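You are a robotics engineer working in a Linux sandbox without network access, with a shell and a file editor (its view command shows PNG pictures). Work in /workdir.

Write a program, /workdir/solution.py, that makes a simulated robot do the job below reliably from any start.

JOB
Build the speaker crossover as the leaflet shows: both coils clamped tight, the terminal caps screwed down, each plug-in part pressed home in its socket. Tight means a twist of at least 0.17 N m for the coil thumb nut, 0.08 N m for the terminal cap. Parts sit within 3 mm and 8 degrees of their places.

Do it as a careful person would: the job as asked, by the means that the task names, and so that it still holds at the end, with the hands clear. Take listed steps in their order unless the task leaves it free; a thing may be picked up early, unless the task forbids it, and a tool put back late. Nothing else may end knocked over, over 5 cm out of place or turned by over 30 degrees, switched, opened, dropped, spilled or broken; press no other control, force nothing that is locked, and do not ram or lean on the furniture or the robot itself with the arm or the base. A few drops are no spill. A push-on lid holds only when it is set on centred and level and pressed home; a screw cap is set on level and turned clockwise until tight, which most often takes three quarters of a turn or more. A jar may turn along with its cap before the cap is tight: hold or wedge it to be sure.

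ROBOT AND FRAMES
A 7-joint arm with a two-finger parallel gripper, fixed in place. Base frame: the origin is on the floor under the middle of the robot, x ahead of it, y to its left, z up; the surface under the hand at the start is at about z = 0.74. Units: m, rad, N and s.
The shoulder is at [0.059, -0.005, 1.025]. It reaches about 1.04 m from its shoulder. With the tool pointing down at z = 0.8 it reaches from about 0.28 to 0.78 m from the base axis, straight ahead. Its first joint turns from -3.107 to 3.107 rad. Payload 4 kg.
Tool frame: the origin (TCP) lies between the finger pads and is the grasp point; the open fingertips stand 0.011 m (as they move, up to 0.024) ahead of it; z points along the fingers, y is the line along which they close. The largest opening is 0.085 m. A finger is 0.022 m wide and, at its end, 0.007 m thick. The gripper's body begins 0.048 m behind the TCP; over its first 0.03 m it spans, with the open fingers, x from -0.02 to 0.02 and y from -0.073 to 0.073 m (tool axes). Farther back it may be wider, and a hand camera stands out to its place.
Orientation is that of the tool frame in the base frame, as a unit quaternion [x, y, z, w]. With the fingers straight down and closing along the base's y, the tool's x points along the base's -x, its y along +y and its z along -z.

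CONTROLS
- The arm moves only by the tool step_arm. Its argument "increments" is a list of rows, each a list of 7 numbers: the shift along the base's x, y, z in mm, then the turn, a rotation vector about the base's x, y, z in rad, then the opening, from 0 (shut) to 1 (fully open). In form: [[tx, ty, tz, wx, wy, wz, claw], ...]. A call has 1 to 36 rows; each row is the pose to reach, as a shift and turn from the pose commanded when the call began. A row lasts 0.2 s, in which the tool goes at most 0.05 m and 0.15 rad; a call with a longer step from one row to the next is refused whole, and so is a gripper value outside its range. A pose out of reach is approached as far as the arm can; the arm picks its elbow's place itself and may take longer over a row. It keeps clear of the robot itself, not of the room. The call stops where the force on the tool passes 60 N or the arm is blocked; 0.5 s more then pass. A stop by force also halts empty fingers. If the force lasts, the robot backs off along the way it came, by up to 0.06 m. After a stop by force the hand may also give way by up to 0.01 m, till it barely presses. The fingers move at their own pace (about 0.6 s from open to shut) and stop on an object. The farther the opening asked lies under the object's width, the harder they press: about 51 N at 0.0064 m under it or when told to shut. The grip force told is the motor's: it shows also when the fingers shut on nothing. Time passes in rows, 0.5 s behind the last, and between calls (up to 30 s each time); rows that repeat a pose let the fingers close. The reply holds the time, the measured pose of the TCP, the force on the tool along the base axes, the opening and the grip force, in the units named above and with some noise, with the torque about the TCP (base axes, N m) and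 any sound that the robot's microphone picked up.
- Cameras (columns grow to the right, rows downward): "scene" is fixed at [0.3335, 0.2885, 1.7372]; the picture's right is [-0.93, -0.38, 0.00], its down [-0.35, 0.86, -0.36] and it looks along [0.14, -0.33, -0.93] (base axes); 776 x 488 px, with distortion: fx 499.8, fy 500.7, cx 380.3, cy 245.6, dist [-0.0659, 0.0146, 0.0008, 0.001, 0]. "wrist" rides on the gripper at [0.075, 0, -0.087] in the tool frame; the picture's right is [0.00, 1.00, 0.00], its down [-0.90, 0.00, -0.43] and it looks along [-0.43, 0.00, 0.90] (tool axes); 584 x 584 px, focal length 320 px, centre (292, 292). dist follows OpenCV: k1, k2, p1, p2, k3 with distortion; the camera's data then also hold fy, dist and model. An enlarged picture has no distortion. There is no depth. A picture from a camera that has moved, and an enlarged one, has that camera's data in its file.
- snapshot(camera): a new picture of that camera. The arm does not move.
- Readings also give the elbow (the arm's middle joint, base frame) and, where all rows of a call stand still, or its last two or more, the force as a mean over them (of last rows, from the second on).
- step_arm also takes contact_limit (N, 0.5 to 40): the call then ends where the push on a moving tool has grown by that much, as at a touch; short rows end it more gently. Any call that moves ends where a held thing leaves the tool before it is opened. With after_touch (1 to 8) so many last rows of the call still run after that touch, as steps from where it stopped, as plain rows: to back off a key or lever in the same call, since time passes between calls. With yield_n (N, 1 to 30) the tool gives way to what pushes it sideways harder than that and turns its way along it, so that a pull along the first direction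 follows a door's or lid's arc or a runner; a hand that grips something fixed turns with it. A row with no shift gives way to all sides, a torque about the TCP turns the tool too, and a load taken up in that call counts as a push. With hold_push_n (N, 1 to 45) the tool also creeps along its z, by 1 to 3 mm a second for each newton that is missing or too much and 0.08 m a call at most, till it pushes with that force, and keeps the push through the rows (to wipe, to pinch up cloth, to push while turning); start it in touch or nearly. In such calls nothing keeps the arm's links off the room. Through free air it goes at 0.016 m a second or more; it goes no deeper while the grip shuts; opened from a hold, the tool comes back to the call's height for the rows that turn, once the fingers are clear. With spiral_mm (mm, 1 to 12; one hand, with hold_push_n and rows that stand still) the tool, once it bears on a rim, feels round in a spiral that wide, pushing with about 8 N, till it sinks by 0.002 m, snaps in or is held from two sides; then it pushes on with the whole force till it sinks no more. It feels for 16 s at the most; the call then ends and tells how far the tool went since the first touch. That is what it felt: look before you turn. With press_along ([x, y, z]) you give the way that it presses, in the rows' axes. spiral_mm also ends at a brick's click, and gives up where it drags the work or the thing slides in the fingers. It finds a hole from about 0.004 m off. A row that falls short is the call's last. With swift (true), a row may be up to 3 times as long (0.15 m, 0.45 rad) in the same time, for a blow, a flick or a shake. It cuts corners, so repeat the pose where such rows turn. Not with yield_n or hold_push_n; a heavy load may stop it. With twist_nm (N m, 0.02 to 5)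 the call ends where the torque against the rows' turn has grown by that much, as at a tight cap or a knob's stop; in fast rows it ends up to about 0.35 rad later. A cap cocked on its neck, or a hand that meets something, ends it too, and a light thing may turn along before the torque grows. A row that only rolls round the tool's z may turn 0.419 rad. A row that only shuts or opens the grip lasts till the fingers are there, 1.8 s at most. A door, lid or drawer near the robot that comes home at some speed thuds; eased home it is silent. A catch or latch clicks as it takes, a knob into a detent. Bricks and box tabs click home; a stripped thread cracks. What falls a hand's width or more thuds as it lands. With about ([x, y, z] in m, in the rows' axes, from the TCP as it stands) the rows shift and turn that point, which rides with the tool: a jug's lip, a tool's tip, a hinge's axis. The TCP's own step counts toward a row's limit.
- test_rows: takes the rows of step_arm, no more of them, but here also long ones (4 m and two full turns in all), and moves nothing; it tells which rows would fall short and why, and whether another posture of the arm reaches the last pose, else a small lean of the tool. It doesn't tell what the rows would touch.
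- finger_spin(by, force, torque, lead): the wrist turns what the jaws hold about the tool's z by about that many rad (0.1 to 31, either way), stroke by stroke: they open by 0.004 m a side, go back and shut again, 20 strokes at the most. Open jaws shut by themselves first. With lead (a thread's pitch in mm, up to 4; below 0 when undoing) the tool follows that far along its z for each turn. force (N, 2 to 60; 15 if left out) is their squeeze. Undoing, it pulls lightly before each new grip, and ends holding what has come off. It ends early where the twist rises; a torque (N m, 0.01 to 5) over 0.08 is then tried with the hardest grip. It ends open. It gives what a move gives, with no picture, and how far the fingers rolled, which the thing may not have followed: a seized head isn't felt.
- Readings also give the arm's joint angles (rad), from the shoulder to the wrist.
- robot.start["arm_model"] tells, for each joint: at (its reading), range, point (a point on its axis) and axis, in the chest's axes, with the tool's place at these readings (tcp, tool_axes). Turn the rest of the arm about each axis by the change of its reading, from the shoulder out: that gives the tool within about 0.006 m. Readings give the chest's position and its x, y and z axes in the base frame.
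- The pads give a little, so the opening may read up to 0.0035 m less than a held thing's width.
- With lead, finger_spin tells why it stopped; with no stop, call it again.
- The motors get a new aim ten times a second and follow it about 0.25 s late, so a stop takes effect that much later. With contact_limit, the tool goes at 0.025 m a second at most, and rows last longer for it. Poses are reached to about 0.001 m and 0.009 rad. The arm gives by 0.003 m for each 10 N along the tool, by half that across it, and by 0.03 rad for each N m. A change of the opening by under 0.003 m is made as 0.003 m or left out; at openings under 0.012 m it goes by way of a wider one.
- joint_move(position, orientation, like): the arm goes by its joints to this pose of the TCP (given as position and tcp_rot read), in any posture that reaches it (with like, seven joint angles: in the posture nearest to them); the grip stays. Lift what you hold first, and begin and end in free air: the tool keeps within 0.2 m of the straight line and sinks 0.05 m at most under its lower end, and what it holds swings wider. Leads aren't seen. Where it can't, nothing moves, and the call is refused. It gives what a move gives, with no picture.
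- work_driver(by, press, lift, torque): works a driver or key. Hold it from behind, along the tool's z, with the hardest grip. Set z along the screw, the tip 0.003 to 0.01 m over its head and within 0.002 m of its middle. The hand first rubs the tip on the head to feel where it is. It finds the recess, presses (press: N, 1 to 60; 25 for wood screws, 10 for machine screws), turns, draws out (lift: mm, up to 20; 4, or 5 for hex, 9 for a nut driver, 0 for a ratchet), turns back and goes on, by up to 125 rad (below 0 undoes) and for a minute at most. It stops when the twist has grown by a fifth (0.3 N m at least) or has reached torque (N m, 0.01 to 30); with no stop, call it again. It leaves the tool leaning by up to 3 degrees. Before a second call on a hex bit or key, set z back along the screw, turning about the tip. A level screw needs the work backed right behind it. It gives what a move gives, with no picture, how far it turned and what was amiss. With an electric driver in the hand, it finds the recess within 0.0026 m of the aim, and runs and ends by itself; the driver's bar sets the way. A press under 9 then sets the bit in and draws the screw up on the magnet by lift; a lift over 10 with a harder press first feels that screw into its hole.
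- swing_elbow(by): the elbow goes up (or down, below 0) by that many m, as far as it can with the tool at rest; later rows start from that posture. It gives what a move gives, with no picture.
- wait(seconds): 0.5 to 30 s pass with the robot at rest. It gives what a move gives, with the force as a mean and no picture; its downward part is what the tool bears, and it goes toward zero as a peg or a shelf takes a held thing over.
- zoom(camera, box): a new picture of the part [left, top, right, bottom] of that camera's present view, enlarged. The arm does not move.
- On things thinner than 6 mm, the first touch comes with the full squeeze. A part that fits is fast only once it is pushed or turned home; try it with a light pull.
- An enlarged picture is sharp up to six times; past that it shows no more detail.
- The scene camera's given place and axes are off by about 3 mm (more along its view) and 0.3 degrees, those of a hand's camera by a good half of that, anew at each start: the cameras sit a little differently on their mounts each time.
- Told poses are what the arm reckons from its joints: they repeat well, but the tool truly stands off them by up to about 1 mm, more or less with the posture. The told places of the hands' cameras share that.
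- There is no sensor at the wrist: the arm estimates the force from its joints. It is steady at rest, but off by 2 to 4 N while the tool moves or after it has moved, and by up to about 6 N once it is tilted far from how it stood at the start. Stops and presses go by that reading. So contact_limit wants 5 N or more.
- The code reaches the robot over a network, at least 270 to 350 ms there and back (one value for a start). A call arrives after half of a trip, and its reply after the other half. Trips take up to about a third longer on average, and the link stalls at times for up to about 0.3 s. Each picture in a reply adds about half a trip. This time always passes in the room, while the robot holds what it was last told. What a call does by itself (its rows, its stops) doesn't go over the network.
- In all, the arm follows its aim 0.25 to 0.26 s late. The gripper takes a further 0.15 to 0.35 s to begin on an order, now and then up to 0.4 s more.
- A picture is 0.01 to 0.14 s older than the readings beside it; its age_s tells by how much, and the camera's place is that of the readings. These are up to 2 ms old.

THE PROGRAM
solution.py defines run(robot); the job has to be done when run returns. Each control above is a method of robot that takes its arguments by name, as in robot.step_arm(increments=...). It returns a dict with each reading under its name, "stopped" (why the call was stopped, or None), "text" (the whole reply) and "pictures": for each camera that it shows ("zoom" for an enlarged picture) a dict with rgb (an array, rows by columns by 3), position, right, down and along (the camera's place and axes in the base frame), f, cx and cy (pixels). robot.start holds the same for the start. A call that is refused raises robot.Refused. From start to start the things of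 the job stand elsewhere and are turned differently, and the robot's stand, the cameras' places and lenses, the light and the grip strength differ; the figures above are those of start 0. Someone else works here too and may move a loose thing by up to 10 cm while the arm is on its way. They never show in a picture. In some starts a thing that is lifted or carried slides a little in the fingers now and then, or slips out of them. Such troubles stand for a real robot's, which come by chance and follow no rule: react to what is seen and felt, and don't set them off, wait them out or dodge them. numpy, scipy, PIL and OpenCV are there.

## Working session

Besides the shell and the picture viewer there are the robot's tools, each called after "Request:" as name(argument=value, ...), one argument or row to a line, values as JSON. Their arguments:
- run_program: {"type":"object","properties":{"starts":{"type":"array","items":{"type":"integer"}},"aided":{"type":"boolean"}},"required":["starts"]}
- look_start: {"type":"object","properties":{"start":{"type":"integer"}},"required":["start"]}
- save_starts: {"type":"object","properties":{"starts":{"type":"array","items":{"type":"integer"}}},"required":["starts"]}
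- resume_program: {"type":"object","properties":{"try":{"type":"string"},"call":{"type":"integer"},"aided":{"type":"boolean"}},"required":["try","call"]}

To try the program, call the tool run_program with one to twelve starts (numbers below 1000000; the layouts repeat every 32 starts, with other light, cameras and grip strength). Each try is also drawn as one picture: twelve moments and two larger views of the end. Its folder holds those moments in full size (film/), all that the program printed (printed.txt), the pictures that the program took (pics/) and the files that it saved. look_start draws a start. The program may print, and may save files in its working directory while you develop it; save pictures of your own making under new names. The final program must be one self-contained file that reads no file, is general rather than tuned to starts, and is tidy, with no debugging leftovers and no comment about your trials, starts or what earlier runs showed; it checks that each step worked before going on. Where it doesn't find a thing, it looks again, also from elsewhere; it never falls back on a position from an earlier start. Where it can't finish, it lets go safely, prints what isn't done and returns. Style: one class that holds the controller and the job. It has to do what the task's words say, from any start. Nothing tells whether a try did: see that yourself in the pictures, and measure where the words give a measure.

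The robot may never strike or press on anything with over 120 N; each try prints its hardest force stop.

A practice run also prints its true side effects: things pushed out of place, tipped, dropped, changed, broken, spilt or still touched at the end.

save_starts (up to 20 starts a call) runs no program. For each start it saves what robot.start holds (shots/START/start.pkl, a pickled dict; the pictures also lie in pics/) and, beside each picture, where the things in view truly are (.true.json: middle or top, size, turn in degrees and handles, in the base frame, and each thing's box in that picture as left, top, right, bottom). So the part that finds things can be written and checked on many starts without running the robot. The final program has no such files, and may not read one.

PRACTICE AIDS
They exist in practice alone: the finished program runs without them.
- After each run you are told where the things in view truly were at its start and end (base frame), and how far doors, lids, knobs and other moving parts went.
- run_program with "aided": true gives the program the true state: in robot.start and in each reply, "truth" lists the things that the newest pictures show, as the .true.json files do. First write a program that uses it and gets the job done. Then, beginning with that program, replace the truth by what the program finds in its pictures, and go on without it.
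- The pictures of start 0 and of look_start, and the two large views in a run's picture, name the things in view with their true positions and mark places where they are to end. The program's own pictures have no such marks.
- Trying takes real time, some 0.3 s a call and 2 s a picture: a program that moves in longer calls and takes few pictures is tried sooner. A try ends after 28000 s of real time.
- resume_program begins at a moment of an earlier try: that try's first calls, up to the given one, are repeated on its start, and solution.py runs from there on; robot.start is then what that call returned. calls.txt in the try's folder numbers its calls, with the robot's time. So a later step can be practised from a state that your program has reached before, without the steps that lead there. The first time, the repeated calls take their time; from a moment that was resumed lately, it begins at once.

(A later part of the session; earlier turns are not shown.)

```bash
cd /workdir && cat src/a_base.py src/b_vision.py
```

```text
"""Builds the speaker crossover: coils, clamp discs, thumb nuts, terminal caps and plug-in parts.

Lengths are in mm. Places are in the job frame: its origin lies on the table under the middle of the
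circuit board, x runs to the right along the board, y towards the leaflet and z up. Poses are 4 x 4 matrices.
"""
from collections import namedtuple
from contextlib import suppress
from functools import cache, lru_cache
from itertools import product

import cv2
import numpy as np
from scipy.optimize import least_squares, linear_sum_assignment
from scipy.spatial.transform import Rotation

# ---------------------------------------------------------------- the kit

TABLE_HEIGHT = 740.0
MAT_TOP, FOAM_TOP, BOARD_TOP, POST_SEAT, SOCKET_TOP, BORE_LEVEL = 9.0, 19.0, 21.0, 28.7, 30.0, 28.8
MAT = (-350, 350, -225, 115)
BORDER = (-372, 372, -247, 137)
BOARD = (-125, 125, -82, 82)
FOAMS = [(160, 330, y - 18, y + 18) for y in (15, -65, -145)]
PIN_LENGTH, FUNNEL_RADIUS = 8.0, 2.4
FUSE_LIP = (0.6, 3.0)  # how far it stands out, and its height
NUT_COLLAR = (6.5, 3.0)  # its radius and height, under the knurled head
STUD_TOPS = {(-80, 32): 65, (-8, 32): 61}
POST_TOPS = {(52, 42): 40, (98, 42): 40}
TORQUES = {'nut': 0.27, 'cap': 0.17}
MOST_PUSH = 47.0
SQUEEZE = 12.0  # how far under a part's width the fingers are told to shut
RELEASE = 4.0  # how far over it they open between mounted parts

# Ranges of (red, blue, brightness) tones against the grey mat, and how softly each range ends.
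COLOURS = {
    'red': [((0.5, -0.3, -3), (3, 0.15, 3), (0.1, 0.08, 1))],
    'orange': [((0.38, -3, -3), (1.0, -0.28, 3), (0.06, 0.08, 1)), ((0.25, -0.4, 0.08), (0.6, -0.14, 3), (0.05, 0.04, 0.08))],
    'yellow': [((0.05, -3, -3), (0.42, -0.62, 3), (0.06, 0.1, 1)), ((-0.12, -3, 0.1), (0.25, -0.24, 3), (0.05, 0.06, 0.1))],
    'green': [((-3, -3, -3), (-0.48, -0.42, 3), (0.08, 0.08, 1))],
    'blue': [((-0.6, 0.25, -3), (0.0, 3, 3), (0.1, 0.1, 1))],
    'white': [((-0.08, -0.2, 0.08), (0.16, 0.06, 3), (0.05, 0.05, 0.25))],
    'grey': [((0.015, -0.14, -0.6), (0.16, 0.05, 0.27), (0.03, 0.04, 0.15))],
    'black': [((-0.03, -0.14, -3), (0.17, 0.12, -0.33), (0.04, 0.05, 0.22))],
    'coil': [((-0.02, -0.2, -3), (0.4, 0.08, -0.5), (0.05, 0.05, 0.3)), ((0.36, -3, -3), (3, -0.2, 3), (0.06, 0.08, 1))],
}

# kind: coil, disc, nut, cap or plug. size: of the body, as it stands in its place. place: of its foot's middle.
Spec = namedtuple('Spec', 'name kind colour size round pitch place')
KIT = [
    Spec('large coil', 'coil', 'coil', (52, 52, 26), True, 0, (-80, 32, BOARD_TOP)),
    Spec('small coil', 'coil', 'coil', (38, 38, 22), True, 0, (-8, 32, BOARD_TOP)),
    Spec("large coil's disc", 'disc', 'white', (30, 30, 8), True, 0, (-80, 32, BOARD_TOP + 26)),
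    Spec("small coil's disc", 'disc', 'white', (30, 30, 8), True, 0, (-8, 32, BOARD_TOP + 22)),
    Spec("large coil's thumb nut", 'nut', 'yellow', (22, 22, 12), True, 0, (-80, 32, BOARD_TOP + 34)),
    Spec("small coil's thumb nut", 'nut', 'yellow', (22, 22, 12), True, 0, (-8, 32, BOARD_TOP + 30)),
    Spec('red terminal cap', 'cap', 'red', (18, 18, 18), True, 0, (52, 42, POST_SEAT)),
    Spec('black terminal cap', 'cap', 'black', (18, 18, 18), True, 0, (98, 42, POST_SEAT)),
    Spec('white resistor', 'plug', 'white', (26, 11, 24), False, 15, (48, -16, SOCKET_TOP)),
    Spec('grey resistor', 'plug', 'grey', (26, 11, 24), False, 15, (48, -54, SOCKET_TOP)),
    Spec('relay', 'plug', 'orange', (28, 13, 25), False, 20, (92, -16, SOCKET_TOP)),
    Spec('fuse', 'plug', 'red', (30, 10, 22), False, 16, (92, -54, SOCKET_TOP)),
    Spec('film capacitor', 'plug', 'yellow', (31, 15, 25), False, 22, (2, -40, SOCKET_TOP)),
    Spec('midrange capacitor', 'plug', 'green', (18, 18, 30), True, 7.5, (-44, -40, SOCKET_TOP)),
    Spec('bass capacitor', 'plug', 'blue', (25, 25, 40), True, 10, (-88, -40, SOCKET_TOP)),
]

View = namedtuple('View', 'rgb matrix eye')


# ---------------------------------------------------------------- geometry

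def pose(position=(0, 0, 0), rotvec=(0, 0, 0)):
    matrix = np.eye(4)
    matrix[:3, :3] = Rotation.from_rotvec(rotvec).as_matrix()
    matrix[:3, 3] = position
    return matrix


def shift(x=0.0, y=0.0, z=0.0):
    return pose((x, y, z))


def turn(axis, degrees):
    return pose(rotvec=np.radians(degrees) * np.eye(3)['xyz'.index(axis)])


def carry(matrix, points):
    """The points, given in a pose's own frame, in the frame around it."""
    return np.asarray(points, float) @ matrix[:3, :3].T + matrix[:3, 3]


def placed(matrix, position):
    """The same orientation at another position."""
    matrix = matrix.copy()
    matrix[:3, 3] = position
    return matrix


def rotvec_of(matrix):
    return Rotation.from_matrix(matrix[:3, :3]).as_rotvec()


def wrap(degrees, period=360):
    return (degrees + period / 2) % period - period / 2


def bearing(vector):
    return np.degrees(np.arctan2(vector[1], vector[0]))


def inside(rectangle, x, y, margin=0.0):
    left, right, front, back = rectangle
    return (x > left - margin) & (x < right + margin) & (y > front - margin) & (y < back + margin)


inv = np.linalg.inv
DOWN = turn('y', 180)


def lean_and_yaw(tool):
    """Splits a tool pose into its lean from straight down (a level rotation vector) and its yaw."""
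    axis = np.cross((0, 0, -1), tool[:3, 2])
    sine = np.linalg.norm(axis)
    lean = axis * np.arctan2(sine, -tool[2, 2]) / max(sine, 1e-9)
    return lean, bearing((pose(rotvec=-lean) @ tool @ DOWN)[:3, 0])


def tool_pose(position, yaw, lean=(0, 0, 0)):
    return pose(position, lean) @ turn('z', yaw) @ DOWN


# ---------------------------------------------------------------- pictures

def camera_pose(picture):
    camera = np.eye(4)
    camera[:3, :3] = np.transpose([picture['right'], picture['down'], picture['along']])
    camera[:3, 3] = np.asarray(picture['position']) * 1000
    return camera


def make_view(picture, camera):
    lens = np.array([[picture['f'], 0, picture['cx'] - 0.5],
                     [0, picture.get('fy', picture['f']), picture['cy'] - 0.5], [0, 0, 1]])
    rgb = np.ascontiguousarray(picture['rgb'])
    if 'dist' in picture:
        rgb = cv2.undistort(rgb, lens, np.asarray(picture['dist'], float))
    return View(rgb, lens @ inv(camera)[:3], camera[:3, 3])


def project(view, points):
    rays = np.asarray(points, float) @ view.matrix[:, :3].T + view.matrix[:, 3]
    return rays[..., :2] / np.maximum(rays[..., 2:], 1.0)


def unproject(view, pixels, level):
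    pixels = np.asarray(pixels, float)
    rays = np.concatenate([pixels, np.ones_like(pixels[..., :1])], -1) @ inv(view.matrix[:, :3]).T
    return view.eye + rays * (level - view.eye[2]) / np.minimum(rays[..., 2:], -1e-6)


def sample(image, pixels):
    """The image at these pixels (an array of rows by columns by 2); 0 outside."""
    return cv2.remap(image, pixels.astype(np.float32), None, cv2.INTER_LINEAR)


def top_view(view, xs, ys, level):
    x, y = np.meshgrid(xs, ys)
    return sample(view.rgb, project(view, np.stack([x, y, np.full_like(x, level)], -1))).astype(np.float32)


def blur(image, sigma):
    return cv2.GaussianBlur(image, (0, 0), sigma)


def ramp(value, low, high):
    return np.clip((value - low) / (high - low), 0, 1)


def tones(rgb, white=(0, 0, 0)):
    """Red and blue against green, and the brightness, all as logarithms and counted from the tones `white`.
    Pixels that are nearly burnt out have lost the light's colour cast already."""
    red, green, blue = np.moveaxis(np.log(np.asarray(rgb, np.float32) + 8), -1, 0)
    light = (red + green + blue) / 3
    cast = ramp(-light, -5.56, -5.44)
    return np.stack([red - green - cast * white[0], blue - green - cast * white[1], light - white[2]], -1)


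def find_mat(views):
    """The job frame, roughly, from views in the base frame: by the green board and border and the pink foam."""
    step = 5.0
    xs, ys = np.arange(-300, 1400, step), np.arange(-950, 950, step)
    green = pink = 0
    for view in views:
        red, blue, _ = np.moveaxis(tones(top_view(view, xs, ys, TABLE_HEIGHT + 14)), -1, 0)
        green = np.maximum(green, ramp(-red, 0.15, 0.3) * ramp(-blue, -0.02, 0.1))
        pink = np.maximum(pink, ramp(red, 0.1, 0.2) * ramp(blue, -0.22, -0.1))
    seen = np.dstack([green, pink]).astype(np.float32)
    grid = np.arange(-450, 451, step)

    def match(yaw):
        x, y, _ = np.moveaxis(carry(turn('z', -yaw), np.dstack([*np.meshgrid(grid, grid), 0 * np.outer(grid, grid)])), -1, 0)
        board, mat = inside(BOARD, x, y, -7), inside(MAT, x, y)
        foam = sum(inside(strip, x, y) for strip in FOAMS)
        wanted = np.dstack([board + 0.5 * (inside(BORDER, x, y) & ~mat), 2.0 * foam])
        template = wanted - 0.5 * (mat[..., None] & (wanted == 0))
        _, best, _, (column, row) = cv2.minMaxLoc(cv2.matchTemplate(seen, template.astype(np.float32), cv2.TM_CCORR))
        middle = len(grid) // 2
        return best / wanted.sum(), yaw, (xs[column + middle], ys[row + middle], TABLE_HEIGHT)

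    yaw = max(map(match, range(-180, 180, 6)))[1]
    score, yaw, position = max(map(match, yaw + np.arange(-4, 4.1, 0.5)))
    return score, shift(*position) @ turn('z', yaw)


def bores_of(spec):
    return [(spec.place[0] + side * spec.pitch / 2, spec.place[1], BORE_LEVEL) for side in (-1, 1)]


def find_bores(view, bores, reach):
    """Those of the bores that this view shows, and their pixels; their pattern is sought up to `reach` from its place."""
    step = 0.25
    xs, ys = np.arange(-135, 135, step), np.arange(-90, 20, step)
    light = blur(top_view(view, xs, ys, BORE_LEVEL).mean(2), 1.0)
    ring = cv2.circle(np.zeros((29, 29), np.uint8), (14, 14), 14, 1)
    around = cv2.erode(blur(light, 1.5), ring)
    dark = (around - blur(light, 2.0)) / (around + 8)
    spots = []
    for row, column in np.argwhere((dark == cv2.dilate(dark, np.ones((15, 15)))) & (dark > 0.3)):
        weight = np.maximum((around[row, column] + light[row, column]) / 2 - light[row - 7:row + 8, column - 7:column + 8], 0)
        if weight.shape == (15, 15):
            offset = np.array([weight.sum(0), weight.sum(1)]) @ np.arange(-7, 8) / weight.sum()
            spots.append((xs[column] + step * offset[0], ys[row] + step * offset[1], BORE_LEVEL))
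    spots = np.reshape(spots, (-1, 3))
    best_gaps, best_score = None, min(4, 0.8 * len(bores))
    for yaw in np.arange(-0.2, 0.21, 0.04) * reach:
        offsets = spots[None] - carry(turn('z', yaw), bores)[:, None]
        for offset in offsets[np.linalg.norm(offsets, axis=-1) < reach]:
            gaps = np.linalg.norm(offsets - offset, axis=-1)
            score = np.maximum(1 - (gaps.min(1) / 3) ** 2, 0).sum()
            if score > best_score:
                best_gaps, best_score = gaps, score
    if best_gaps is None:
        return [], []
    matched = best_gaps.min(1) < 3
    return bores[matched], project(view, spots[best_gaps.argmin(1)[matched]])


# ---------------------------------------------------------------- fitting parts to pictures
# A part's own frame lies in the middle of its body, z up as it is to stand, its pins along x.

Outline = namedtuple('Outline', 'points tangents normals sides radii weights pins marks')


@cache
def relief():
    """The heights of the mat, the foam and the board with its fittings, on a grid of 1 mm."""
    grid = np.dstack(np.mgrid[-400:401, -300:301, 0:1])
    tops = [(solid, solid.pose[2, 3] + solid.half[2]) for solid in fixtures()]
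    return np.max([top * (distance(solid, grid + (0, 0, top - 1)) < 0) for solid, top in tops], 0)


def ground(x, y):
    """The height of what a loose part can lie on."""
    return relief()[np.clip(x + 400.5, 0, 800).astype(int), np.clip(y + 300.5, 0, 600).astype(int)]


@cache
def outline(spec):
    """Samples along a part's edges. An edge's normal is the sum of its two faces' normals; a cylinder's flanks
    are its axis, set off by the radius to one side as the camera sees it."""
    half, rows, up = np.array(spec.size) / 2, [], np.array([0, 0, 1.0])

    def line(start, end, count, normal, side, radius, weight=1.0, pin=False):
        way = np.subtract(end, start)
        length = np.linalg.norm(way)
        for share in (np.arange(count) + 0.5) / count:
            rows.append((start + way * share, way / length, normal, side, radius, weight * length / count, pin, pin))

    def circle(radius, z, count, outward, upward, rounding=0.0, weight=1.0):
        for angle in np.arange(count) * 2 * np.pi / count:
            radial = np.array([np.cos(angle), np.sin(angle), 0])
            rows.append(((radius - rounding) * radial + (z - upward * rounding) * up, np.cross(up, radial),
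                         outward * radial + upward * up, 0, rounding, weight * 2 * np.pi * radius / count,
                         False, not outward * upward))

    if spec.round:
        radius = half[0] - {'coil': 0.6, 'nut': 0.3, 'cap': 0.2}.get(spec.kind, 0.1)
        rounding = 1.2 if spec.kind == 'plug' else 0.7
        bottom = -half[2] + (NUT_COLLAR[1] if spec.kind == 'nut' else 0)
        circle(radius, half[2] - (2 if spec.kind == 'coil' else 0), 24, 1, 1, rounding)
        circle(half[0] if spec.kind == 'coil' else radius, bottom, 24, 1, -1, rounding)
        for side in (-1, 1):
            line((bottom + 1) * up, (half[2] - 1) * up, int(half[2] / 2) + 1, 0 * up, side, radius)
        for end in {'plug': (), 'cap': (-1,)}.get(spec.kind, (-1, 1)):
            circle(3.4, end * half[2], 10, 0, 0.99 * end, weight=2.5)
        if spec.kind == 'coil':
            circle(half[0] - 2, half[2], 16, 0, 0.99)
            circle(radius, 2 - half[2], 24, 0.99, 0)
        if spec.kind == 'nut':
            circle(NUT_COLLAR[0] - 0.7, -half[2], 16, 0, -0.99, weight=1.5)
    else:
        boxes = [(half, 0)]
        if spec.name == 'fuse':
            overhang, height = FUSE_LIP
            boxes = [(half - (overhang, overhang, height / 2), -height / 2), (np.append(half[:2], height / 2), half[2] - height / 2)]
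        for (corner, level), (along, first, second) in product(boxes, [np.roll(np.eye(3), step, 0) for step in range(3)]):
            for normal in (first + second, first - second, second - first, -first - second):
                middle, reach = normal * (corner - 0.7) + level * up, along * (corner - 0.7)
                if normal[2] * level >= 0:
                    line(middle - reach, middle + reach, int(reach.sum() / 2.5) + 1, normal, 0, 0.7)
    for x in (-spec.pitch / 2, spec.pitch / 2) if spec.pitch else ():
        tip = np.array([x, 0, -half[2] - PIN_LENGTH])
        for side in (-1, 1):
            line(tip + up, tip + (PIN_LENGTH - 0.5) * up, 4, 0 * up, side, 0.9, 1.4, True)
            for radial in side * np.eye(3)[:2]:
                line(tip + 0.3 * radial, tip + up + radial, 1, 0 * up, 0, 0, 2, True)
    return Outline(*(np.array(column, np.float32) for column in zip(*rows)))


def likeness(tone, colour):
    """How well each pixel has this colour, from 0 to 1."""
    return np.max([np.clip(np.minimum(tone - low, high - tone) / soft * 0.5 + 0.5, 0, 1).prod(-1)
< truncated lines 323-428 >
...teps[:, 3:]) @ axes.T).as_matrix() @ poses[:, :3, :3]
    return poses


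def spins(axis, degrees):
    poses = np.tile(np.eye(4), (len(degrees), 1, 1))
    poses[:, :3, :3] = Rotation.from_euler(axis, np.reshape(degrees, (-1, 1)), degrees=True).as_matrix()
    return poses


def climb(spec, poses, views, penalty, axes=np.eye(3), freedom=np.ones(6), flips=True):
    """The best pose near any of these, with its score: many climbers on coarse maps, ever fewer on finer ones."""
    random = np.random.default_rng(0)
    spread = np.array([1, 1, 1, 4, 4, 4]) * freedom
    for scale, keep, rounds, stride in ((0, 120, 3, 3.0), (0, 40, 3, 1.8), (1, 20, 4, 1.2), (1, 6, 4, 0.7),
                                        (2, 2, 4, 0.4), (2, 1, 4, 0.2)):
        def rate(some):
            return agreement(spec, some, views, scale) - penalty(some)

        scores = rate(poses)
        order = np.argsort(-scores)[:keep]
        poses, scores = poses[order], scores[order]
        brood = min(600 // len(poses), 120)
        for _ in range(rounds):
            young = jiggled(np.repeat(poses, brood, 0), axes, spread * stride, random)
            count = len(young)
            if spec.round and spec.pitch:
                young = young @ spins('z', random.normal(size=count) * 40 * stride * (random.random(count) < 0.4))
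            if flips and scale == 1:
                quarters = random.integers(4, size=count) * (random.random(count) < 0.3)
                young = young @ spins('y', quarters * (180 if spec.round else 90))
            rated = rate(young).reshape(-1, brood)
            best = young.reshape(-1, brood, 4, 4)[np.arange(len(poses)), rated.argmax(1)]
            better = rated.max(1) > scores
            poses[better], scores[better] = best[better], rated.max(1)[better]
    return scores[0], poses[0]


def body_tones(spec, part, views, white):
    """The tones that the views show well inside the part's outline."""
    points = carry(part, hull(spec)[0] * np.reshape([0.4, 0.6, 0.8], (3, 1, 1)))
    return np.vstack([tones(sample(blur(view.rgb, 1.0), project(view, points)), white) for view in views])


def filling(spec, part, views, white):
    """How much of the part has its colour, in the view with the least glare."""
    return max(likeness(body_tones(spec, part, [view], white), spec.colour).mean() for view in views)


def judge(spec, part, views, white):
    """How sure each view is to show the part in this pose: over 0.3 for a fair match."""
    scores = [agreement(spec, part[None], [evidence(view, spec, part[:3, 3], white)], 2)[0] for view in views]
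    return np.array(scores) * ramp(filling(spec, part, views, white), 0.1, 0.6)


def fit_loose(spec, middle, views, white):
    """The pose of a part that lies, stands or leans somewhere near this point."""
    random, count = np.random.default_rng(0), 3000
    usual, rare = (90, [0, 180]) if spec.kind == 'plug' else (0, [90, 90, 180])
    resting = np.where(random.random(count) < 0.7, usual, random.choice(rare, count))
    poses = spins('z', random.uniform(0, 360, count)) @ spins('x', resting)
    poses = poses @ spins('z', random.uniform(0, 360, count) * (spec.round | (random.random(count) < 0.1)))
    poses = jiggled(poses, np.eye(3), np.outer(random.random(count) < 0.4, (0, 0, 0, 30, 30, 0)), random)
    poses[:, :2, 3] = middle[:2] + random.normal(size=(count, 2)) * 4
    poses[:, 2, 3] = -50
    poses[:, 2, 3] -= floating(spec, poses) - random.uniform(0, 10, count) * (random.random(count) < 0.15)

    def penalty(some):
        return 0.15 * ramp(np.abs(floating(spec, some)), 1, 12) + 0.04 * (some[:, 2, 2] < -0.6)

    maps = [evidence(view, spec, middle, white) for view in views]
    _, part = climb(spec, poses, maps, penalty)
    if spec.kind == 'disc' and part[2, 2] < 0:
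        part = part @ turn('x', 180)
    if (flat := laid_flat(spec, part)) is not None:
        slid = jiggled(np.repeat(flat[None], 30, 0), np.eye(3), (1, 1, 0, 0, 0, 2), random)
        _, part = climb(spec, slid, maps, penalty, freedom=np.array([1, 1, 0, 0, 0, 1]), flips=False)
    return part


def fit_held(spec, expected, hand, view, white):
    """The pose of a part between the pads, where it may have slid and tipped from the expected one.
    One view tells little of depth, so a level shift along the line of sight counts as unlikely."""
    random, freedom = np.random.default_rng(0), np.array([1, 0.2, 1, 0, 1, 0])
    poses = np.repeat(expected[None], 1500, 0)
    poses[1:] = jiggled(poses[1:], hand[:3, :3], freedom * (4, 2, 4, 5, 12, 5), random)
    sight = (expected[:3, 3] - view.eye) * (1, 1, 0) / np.linalg.norm(expected[:3, 3] - view.eye)

    def penalty(some):
        slid = some[:, :3, 3] - expected[:3, 3]
        tipped = np.degrees(np.linalg.norm(some[:, :3, 2] - expected[:3, 2], axis=1))
        spun = 1 - some[:, :3, 0] @ expected[:3, 0]
        return (0.1 * np.hypot(slid @ sight, 0.7) + 0.25 * spun
                - 0.04 * np.exp(-(slid ** 2).sum(1) / 4) - 0.03 * np.exp(-tipped / 2))

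    maps = [evidence(view, spec, expected[:3, 3], white, in_hand=True)]
    return climb(spec, poses, maps, penalty, hand[:3, :3], freedom, flips=False)[1]


def find_cross(spec, part, view):
    """How many degrees a round capacitor is turned from this pose, by the cross on its top, which lies at
    45 degrees to its pins; 0 if unclear."""
    step, turns = 0.2, np.arange(-30, 31)
    face = np.dstack(np.mgrid[-50:51, -50:51, 0:1])[..., [1, 0, 2]] * step + (0, 0, spec.size[2] / 2)
    light = blur(tones(sample(view.rgb, project(view, carry(part, face))))[..., 2], 1.0)
    middles = np.mgrid[30:71, 30:71].reshape(2, -1, 1).transpose(1, 2, 0)
    rays = np.exp(1j * np.radians(np.add.outer(turns, range(0, 360, 45))))
    spots = np.outer(rays, np.linspace(0.09, 0.18, 6) * spec.size[0] / step).ravel()
    seen = sample(light, middles + np.stack([spots.real, spots.imag], 1)).reshape(len(middles), len(turns), 8, -1)
    darker = seen[:, :, 0::2].mean(3).min(2)[..., None, None] - seen[:, :, 1::2]
    scores = (np.sign(darker) * np.sqrt(np.abs(darker))).mean((2, 3)).max(0)
    return turns[scores.argmax()] * (scores.max() > 0.15)


def find_socket(spec, view, white):
    """How far the socket's funnels are seen from their reckoned places, across the line of sight; 0 if unclear."""
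    angles = np.arange(32) * np.pi / 16
    ring = FUNNEL_RADIUS * np.stack([np.cos(angles), np.sin(angles), 0 * angles], 1)
    rims = np.array([ring + spec.place + (side * spec.pitch / 2, 0, 0) for side in (-1, 1)])
    across = np.cross(spec.place - view.eye, (0, 0, 1))
    axes = np.array([axis / np.linalg.norm(axis) for axis in (across, np.cross(across, spec.place - view.eye))])
    shifts = np.mgrid[-1.5:1.5:31j, -1.5:1.5:31j].reshape(2, -1).T @ axes
    maps = evidence(view, spec, np.array(spec.place), white, in_hand=True)
    dx, dy = (project(maps, np.roll(rims, 1, 1)) - project(maps, np.roll(rims, -1, 1))).reshape(-1, 2).T
    seen = sample(maps.rgb[2], project(maps, shifts[:, None] + rims.reshape(-1, 3)))
    scores = ((seen[..., 0] * (dy * dy - dx * dx) - seen[..., 1] * 2 * dx * dy) / (dx * dx + dy * dy)).mean(1)
    return shifts[scores.argmax()] * (scores.max() > 0.2)


def laid_flat(spec, part):
    """The pose set exactly level on the ground, if the part rests in its usual way on one level; else None."""
    down = -part[2, :3]
    usual = np.array([0, 0, -1.0]) if not spec.pitch else down * (spec.round, 1, 0)
    if spec.name == 'fuse':
        usual[2] = -FUSE_LIP[0] / (spec.size[2] - FUSE_LIP[1])
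    usual = usual / max(np.linalg.norm(usual), 1e-9)
    if down @ usual < np.cos(np.radians(7 if spec.pitch else 10)):
        return None
    flat = part @ pose(rotvec=np.cross(usual, down))
    body, pins = hull(spec)
    x, y, z = carry(flat, np.vstack([body * 0.88, pins * (0.9 if spec.pitch else 0)])).T
    level = ground(*flat[:2, 3])
    height = level + (body @ usual).max() + 0.15
    if (ground(x, y) > np.maximum(level, z + 1)).any() or abs(flat[2, 3] - height) > 3.5:
        return None
    return placed(flat, (*flat[:2, 3], height))


# ---------------------------------------------------------------- searching the table

Sighting = namedtuple('Sighting', 'score spec part light')


def kinds_of(specs):
    """One of each set of parts that look the same."""
    return list({(spec.size, spec.colour): spec for spec in specs}.values())


def spot_parts(view, specs, white):
    """For each spec, the places in this view where a closed outline of its size holds its colour: (score, x, y, z)."""
    corners = unproject(view, [(0, 0), (0, 584), (584, 0), (584, 584)], 16)[:, :2]
    low, high = np.maximum(corners.min(0), (-470, -275)), np.minimum(corners.max(0), (470, 330))
    xs, ys = np.arange(low[0], high[0]), np.arange(low[1], high[1])
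    if min(len(xs), len(ys)) < 30:
        return [[] for _ in specs]
    rgb = top_view(view._replace(rgb=blur(view.rgb, 0.7)), xs, ys, 16)
    valid = cv2.erode((rgb.sum(2) > 0).astype(np.float32), np.ones((7, 7)))
    tone = tones(rgb, white)
    edge = edges(tone, 0.8) * valid[..., None]
    angles = np.arange(16) * np.pi / 8
    facing = [ramp(blur(edge @ np.float32([np.cos(2 * angle), np.sin(2 * angle)]), 0.8), 0, 0.15) for angle in angles[:8]]
    facing = [np.pad(cv2.dilate(strength, np.ones((2, 2))), 45) for strength in facing] * 2
    tone, valid = blur(tone, 0.8)[::2, ::2], valid[::2, ::2]

    def outlined(angle, strength, radius):
        row, column = 45 + round(radius * np.sin(angle)), 45 + round(radius * np.cos(angle))
        return strength[row:row + len(ys):2, column:column + len(xs):2]

    def mean_between(image, inner, outer):
        radii = np.hypot(*np.mgrid[-48:49:2, -48:49:2])
        kernel = ((radii >= inner) & (radii <= outer)).astype(np.float32)
        return cv2.filter2D(image, -1, kernel / kernel.sum())

    def raised(x, y):
        return unproject(view, project(view, (x, y, 16)), 31 if inside(BOARD, x, y) else 16)

    found = []
    for spec in specs:
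        inner, outer = min(spec.size[0], max(spec.size[1:])) / 2, np.linalg.norm(spec.size) / 2
        closed = np.mean([np.max([outlined(angle, strength, radius) for radius in np.arange(inner - 3, outer + 1, 2)], 0)
                          for angle, strength in zip(angles, facing)], 0)
        colour = likeness(tone, spec.colour) * valid
        within, beyond = mean_between(colour, 0, inner - 1), mean_between(colour, inner + 5, outer + 6)
        score = blur(closed ** 2 * (0.15 + within) * (1 - 0.7 * beyond), 0.8)
        peaks = np.argwhere((score == cv2.dilate(score, np.ones((11, 11)))) & (score > 0.15))
        found.append([(score[row, column], *raised(xs[2 * column], ys[2 * row])) for row, column in peaks])
    return found


def find_parts(views, wanted, white, trust):
    """The poses of the wanted parts, by spec; each thing on the table counts as one part only.
    `trust` weighs a sighting of a spec at a point."""
    kinds = kinds_of(wanted)
    spots = [sum(lists, []) for lists in zip(*(spot_parts(view, kinds, white) for view in views))]
    sightings = []
    for spec, found in zip(kinds, spots):
        tried = []
        for score, *point in sorted(found, reverse=True):
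            point = np.array(point)
            if score < 0.25 or len(tried) > 12:
                break
            near = [view for view in views if np.abs(project(view, point) - 292).max() < 292 - max(spec.size)]
            if near and trust(spec, point) and all(np.linalg.norm(point - other) > 14 for other in tried):
                tried.append(point)
                near = sorted(near, key=lambda view: np.linalg.norm(view.eye - point))[:3]
                part = fit_loose(spec, point, near, white)
                score = np.sqrt(score) * judge(spec, part, near, white).mean() * trust(spec, part[:3, 3])
                sightings.append(Sighting(score, spec, part, np.median(body_tones(spec, part, near, white)[..., 2])))
    things = []
    for sighting in sorted(sightings, key=lambda sighting: -sighting.score):
        same = [thing for thing in things if distance(body_of(thing[0].spec, thing[0].part), sighting.part[:3, 3]) < 3]
        if same:
            same[0].append(sighting)
        elif sighting.score > 0.1:
            things.append([sighting])

    def fitting(spec, thing):
        return next((sighting for sighting in thing if sighting.spec.size == spec.size
                     and (sighting.spec.colour == spec.colour or spec.kind == 'plug')), Sighting(0, spec, None, 0))

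    table = [[fitting(spec, thing) for thing in things] for spec in wanted]
    scores = np.reshape([[sighting.score for sighting in row] for row in table], (len(wanted), -1))
    chosen = {wanted[row]: table[row][column] for row, column in zip(*linear_sum_assignment(scores, maximize=True))
              if scores[row, column] > 0.1}
    bright, dull = (spec for spec in KIT if spec.name.endswith('resistor'))
    if bright in wanted:
        resistors = sorted((chosen.pop(spec) for spec in (bright, dull) if spec in chosen), key=lambda sighting: sighting.light)
        chosen |= zip([bright] if len(resistors) == 1 and resistors[0].light > 0.3 else [dull, bright], resistors)
    return {spec: sighting.part for spec, sighting in chosen.items()}


def find_white(views):
    """The tones of the grey mat, against which all colours are told."""
    xs, ys = np.arange(-340.0, -130, 4), np.arange(-215.0, 100, 4)
    pixels = np.vstack([top_view(view, xs, ys, MAT_TOP).reshape(-1, 3) for view in views])
    return np.median(tones(pixels[pixels.sum(1) > 0]), 0)


def find_leaflet(views, white):
    """The pose of the middle of the leaflet's front edge, by where the white paper meets the table."""
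    xs, ys = np.arange(-480.0, 480, 2), np.arange(60.0, 400, 2)
    paper, count = 0, 0
    for view in views:
        rgb = top_view(view, xs, ys, 0)
        valid = rgb.sum(2) > 0
        red, blue, light = np.moveaxis(tones(rgb, white), -1, 0)
        paper, count = paper + valid * (red - blue < 0.35) * ramp(light, -0.35, -0.1) * (red > -0.1), count + valid
    paper = np.where(count > 0, paper / np.maximum(count, 1), 0.3).astype(np.float32)
    paper[inside(BORDER, *np.meshgrid(xs, ys))] = 0
    template = np.zeros((17, 231), np.float32)
    template[:8, 10:-10], template[8:], template[8:, 10:-10] = -1, -1, 1
    options = []
    for yaw in np.arange(-25, 25.1, 1):
        warp = cv2.getRotationMatrix2D((len(xs) / 2, len(ys) / 3), yaw, 1)
        response = cv2.filter2D(cv2.warpAffine(paper, warp, paper.shape[::-1]), -1, template, borderType=cv2.BORDER_CONSTANT)
        _, best, _, pixel = cv2.minMaxLoc(response)
        column, row = cv2.invertAffineTransform(warp) @ (*pixel, 1)
        options.append((best / (9 * 211), xs[0] + 2 * column, ys[0] + 2 * row - 1, yaw))
    score, x, y, yaw = max(options)
    return score, shift(x, y) @ turn('z', yaw)
```

```bash
cd /workdir && sed -n 70,190p src/b_vision.py
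```

```text
            for radial in side * np.eye(3)[:2]:
                line(tip + 0.3 * radial, tip + up + radial, 1, 0 * up, 0, 0, 2, True)
    return Outline(*(np.array(column, np.float32) for column in zip(*rows)))


def likeness(tone, colour):
    """How well each pixel has this colour, from 0 to 1."""
    return np.max([np.clip(np.minimum(tone - low, high - tone) / soft * 0.5 + 0.5, 0, 1).prod(-1)
                   for low, high, soft in np.array(COLOURS[colour], np.float32)], 0)


def edges(tone, sigma):
    """Sharp edges as (cos, sin) of twice their normal's angle, of length 1 where they stand out clearly."""
    smooth = blur(tone * np.float32([0.5, 0.5, 1]), sigma)
    across, down = cv2.Sobel(smooth, -1, 1, 0), cv2.Sobel(smooth, -1, 0, 1)
    field = np.dstack([(across ** 2 - down ** 2).sum(2), 2 * (across * down).sum(2)])
    power = np.linalg.norm(field, axis=2) + 1e-12
    slope = np.sqrt(power)
    around, noise = blur(slope, 2.5 * sigma), np.median(slope)
    return field * (np.maximum(slope - around, 0) / (around + 3 * noise) / power)[..., None]


def evidence(view, spec, middle, white, in_hand=False):
    """The view cut down to the part's surroundings, with maps of edges and of colour steps at three scales.
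    A part in the hand is seen more finely, but its colour is lost in the hand's shadow."""
    right = np.cross(view.matrix[2, :3], view.matrix[1, :3])
    here, beside = project(view, [middle, middle + right / np.linalg.norm(right)])
    scale, reach = np.linalg.norm(beside - here), 0.6 * max(spec.size) + 26
    zoom = min((7.0 if in_hand else 4.0) / scale, 1.0)
    size = int(2 * reach * scale * zoom)
    warp = np.array([[zoom, 0, size / 2 - zoom * here[0]], [0, zoom, size / 2 - zoom * here[1]], [0, 0, 1]])
    per_mm = scale * zoom
    rgb = cv2.warpAffine(blur(view.rgb.astype(np.float32), 0.4 / zoom), warp[:2], (size, size), borderMode=cv2.BORDER_REPLICATE)
    tone = tones(rgb, white)
    edge, colour = edges(tone, 0.8), likeness(blur(tone, 0.8), spec.colour) * (not in_hand)
    maps = []
    for millimetres in (2.0, 0.7, 0.4 if spec.kind in ('nut', 'cap') else 0.25):
        sigma = max(millimetres * per_mm, 0.7)
        soft = blur(colour, sigma + 0.1 * per_mm)
        step = np.dstack([cv2.Sobel(soft, -1, 1, 0), cv2.Sobel(soft, -1, 0, 1)]) * (sigma + 0.1 * per_mm) * 0.31
        spread = blur(edge, sigma) * np.hypot(sigma, 0.8) * 1.3
        spread /= np.maximum(np.linalg.norm(spread, axis=2, keepdims=True), 1)
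        maps.append(np.dstack([spread, step]).astype(np.float32))
    return View(maps, warp @ view.matrix, view.eye)


def agreement(spec, poses, views, scale):
    """For each pose, how well the part's edges and colour agree with the views: about 1 for a clear match."""
    model = outline(spec)
    rotations, total = poses[:, :3, :3].astype(np.float32), 0
    body = 1 - model.pins
    for view in views:
        eye = np.einsum('nji,nj->ni', rotations, view.eye - poses[:, :3, 3]).astype(np.float32)
        rays = model.points.T - eye[:, :, None]
        (tx, ty, tz), (rx, ry, rz) = model.tangents.T, rays.transpose(1, 0, 2)
        across = np.stack([ty * rz - tz * ry, tz * rx - tx * rz, tx * ry - ty * rx], 1)
        span = np.sqrt((across ** 2).sum(1))
        across /= span[:, None] + 1e-6
        side = np.clip(model.sides + (across * model.normals.T).sum(1), -1, 1)
        lens = (view.matrix[:, :3] @ rotations).astype(np.float32)
        pixels = lens @ (rays + across * (side * model.radii)[:, None])
        pixels = (pixels[:, :2] / pixels[:, 2:]).transpose(0, 2, 1)
        nx, ny = (inv(view.matrix[:, :3]).T[:2].astype(np.float32) @ rotations @ across).transpose(1, 0, 2)
        length = np.hypot(nx, ny) + 1e-12
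        nx, ny = nx / length, ny / length
        seen = sample(view.rgb[scale], np.ascontiguousarray(pixels))
        edge = seen[..., 0] * (nx * nx - ny * ny) + seen[..., 1] * 2 * nx * ny
        step = -side * (seen[..., 2] * nx + seen[..., 3] * ny)
        weights = model.weights * span / np.linalg.norm(eye, axis=1, keepdims=True)
        rim = (np.abs(side) >= 1) * body
        inner = (1 - rim) * body * np.clip(-(rays * model.normals.T).sum(1) / 40, 0, 1)
        if spec.pitch:
            share = np.clip((model.points[:, 2] + spec.size[2] / 2) / np.minimum(rz, -1e-3), 0, 1)
            x, y = model.points[:, 0] - share * rx, -share * ry
            if spec.round:
                covered = np.hypot(x, y) < spec.size[0] / 2
            else:
                covered = (np.abs(x) < spec.size[0] / 2) & (np.abs(y) < spec.size[1] / 2)
            inner += 2 * model.pins * ((eye[:, 2:] < -spec.size[2] / 2) | ~covered)
        total += (weights * (rim * (edge + step) + 0.5 * inner * (edge - 0.15 * model.marks))).sum(1) / (weights * rim).sum(1) / 2
    return total / len(views)


def foot_of(spec):
    """The middle of a part's underside, or between its pins' tips."""
    return np.array([0, 0, -spec.size[2] / 2 - (PIN_LENGTH if spec.pitch else 0)])


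@cache
def hull(spec):
    """Points on a part's body, and its pins' tips."""
    model = outline(spec)
    body = (model.points + model.normals * model.radii[:, None] * 0.8)[model.pins == 0]
    if spec.round:
        body = np.vstack([body] + [body[:24] * (1, 1, share) for share in (-0.5, 0, 0.5)])
    return body, foot_of(spec) + [(-spec.pitch / 2, 0, 0), (spec.pitch / 2, 0, 0)]


def floating(spec, poses):
    """For each pose, how far the part hangs over the ground; pins may stick in it."""
    gaps = []
    for points in hull(spec):
        x, y, z = (poses[:, :3, :3] @ points.T + poses[:, :3, 3:]).transpose(1, 0, 2)
        gaps.append((z - ground(x, y)).min(1))
    return np.minimum(gaps[0], np.maximum(gaps[1], 0))


def jiggled(poses, axes, spread, random):
    """The poses, each shifted and turned about its middle by chance; `spread` is in mm and degrees along `axes`."""
    steps = random.normal(size=(len(poses), 6)) * spread * random.uniform(0.2, 1.3, (len(poses), 1))
    steps *= random.random(steps.shape) < 0.6
    poses = poses.copy()
    poses[:, :3, 3] += steps[:, :3] @ axes.T
    poses[:, :3, :3] = Rotation.from_rotvec(np.radians(steps[:, 3:]) @ axes.T).as_matrix() @ poses[:, :3, :3]
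    return poses


def spins(axis, degrees):
    poses = np.tile(np.eye(4), (len(degrees), 1, 1))
    poses[:, :3, :3] = Rotation.from_euler(axis, np.reshape(degrees, (-1, 1)), degrees=True).as_matrix()
    return poses
```

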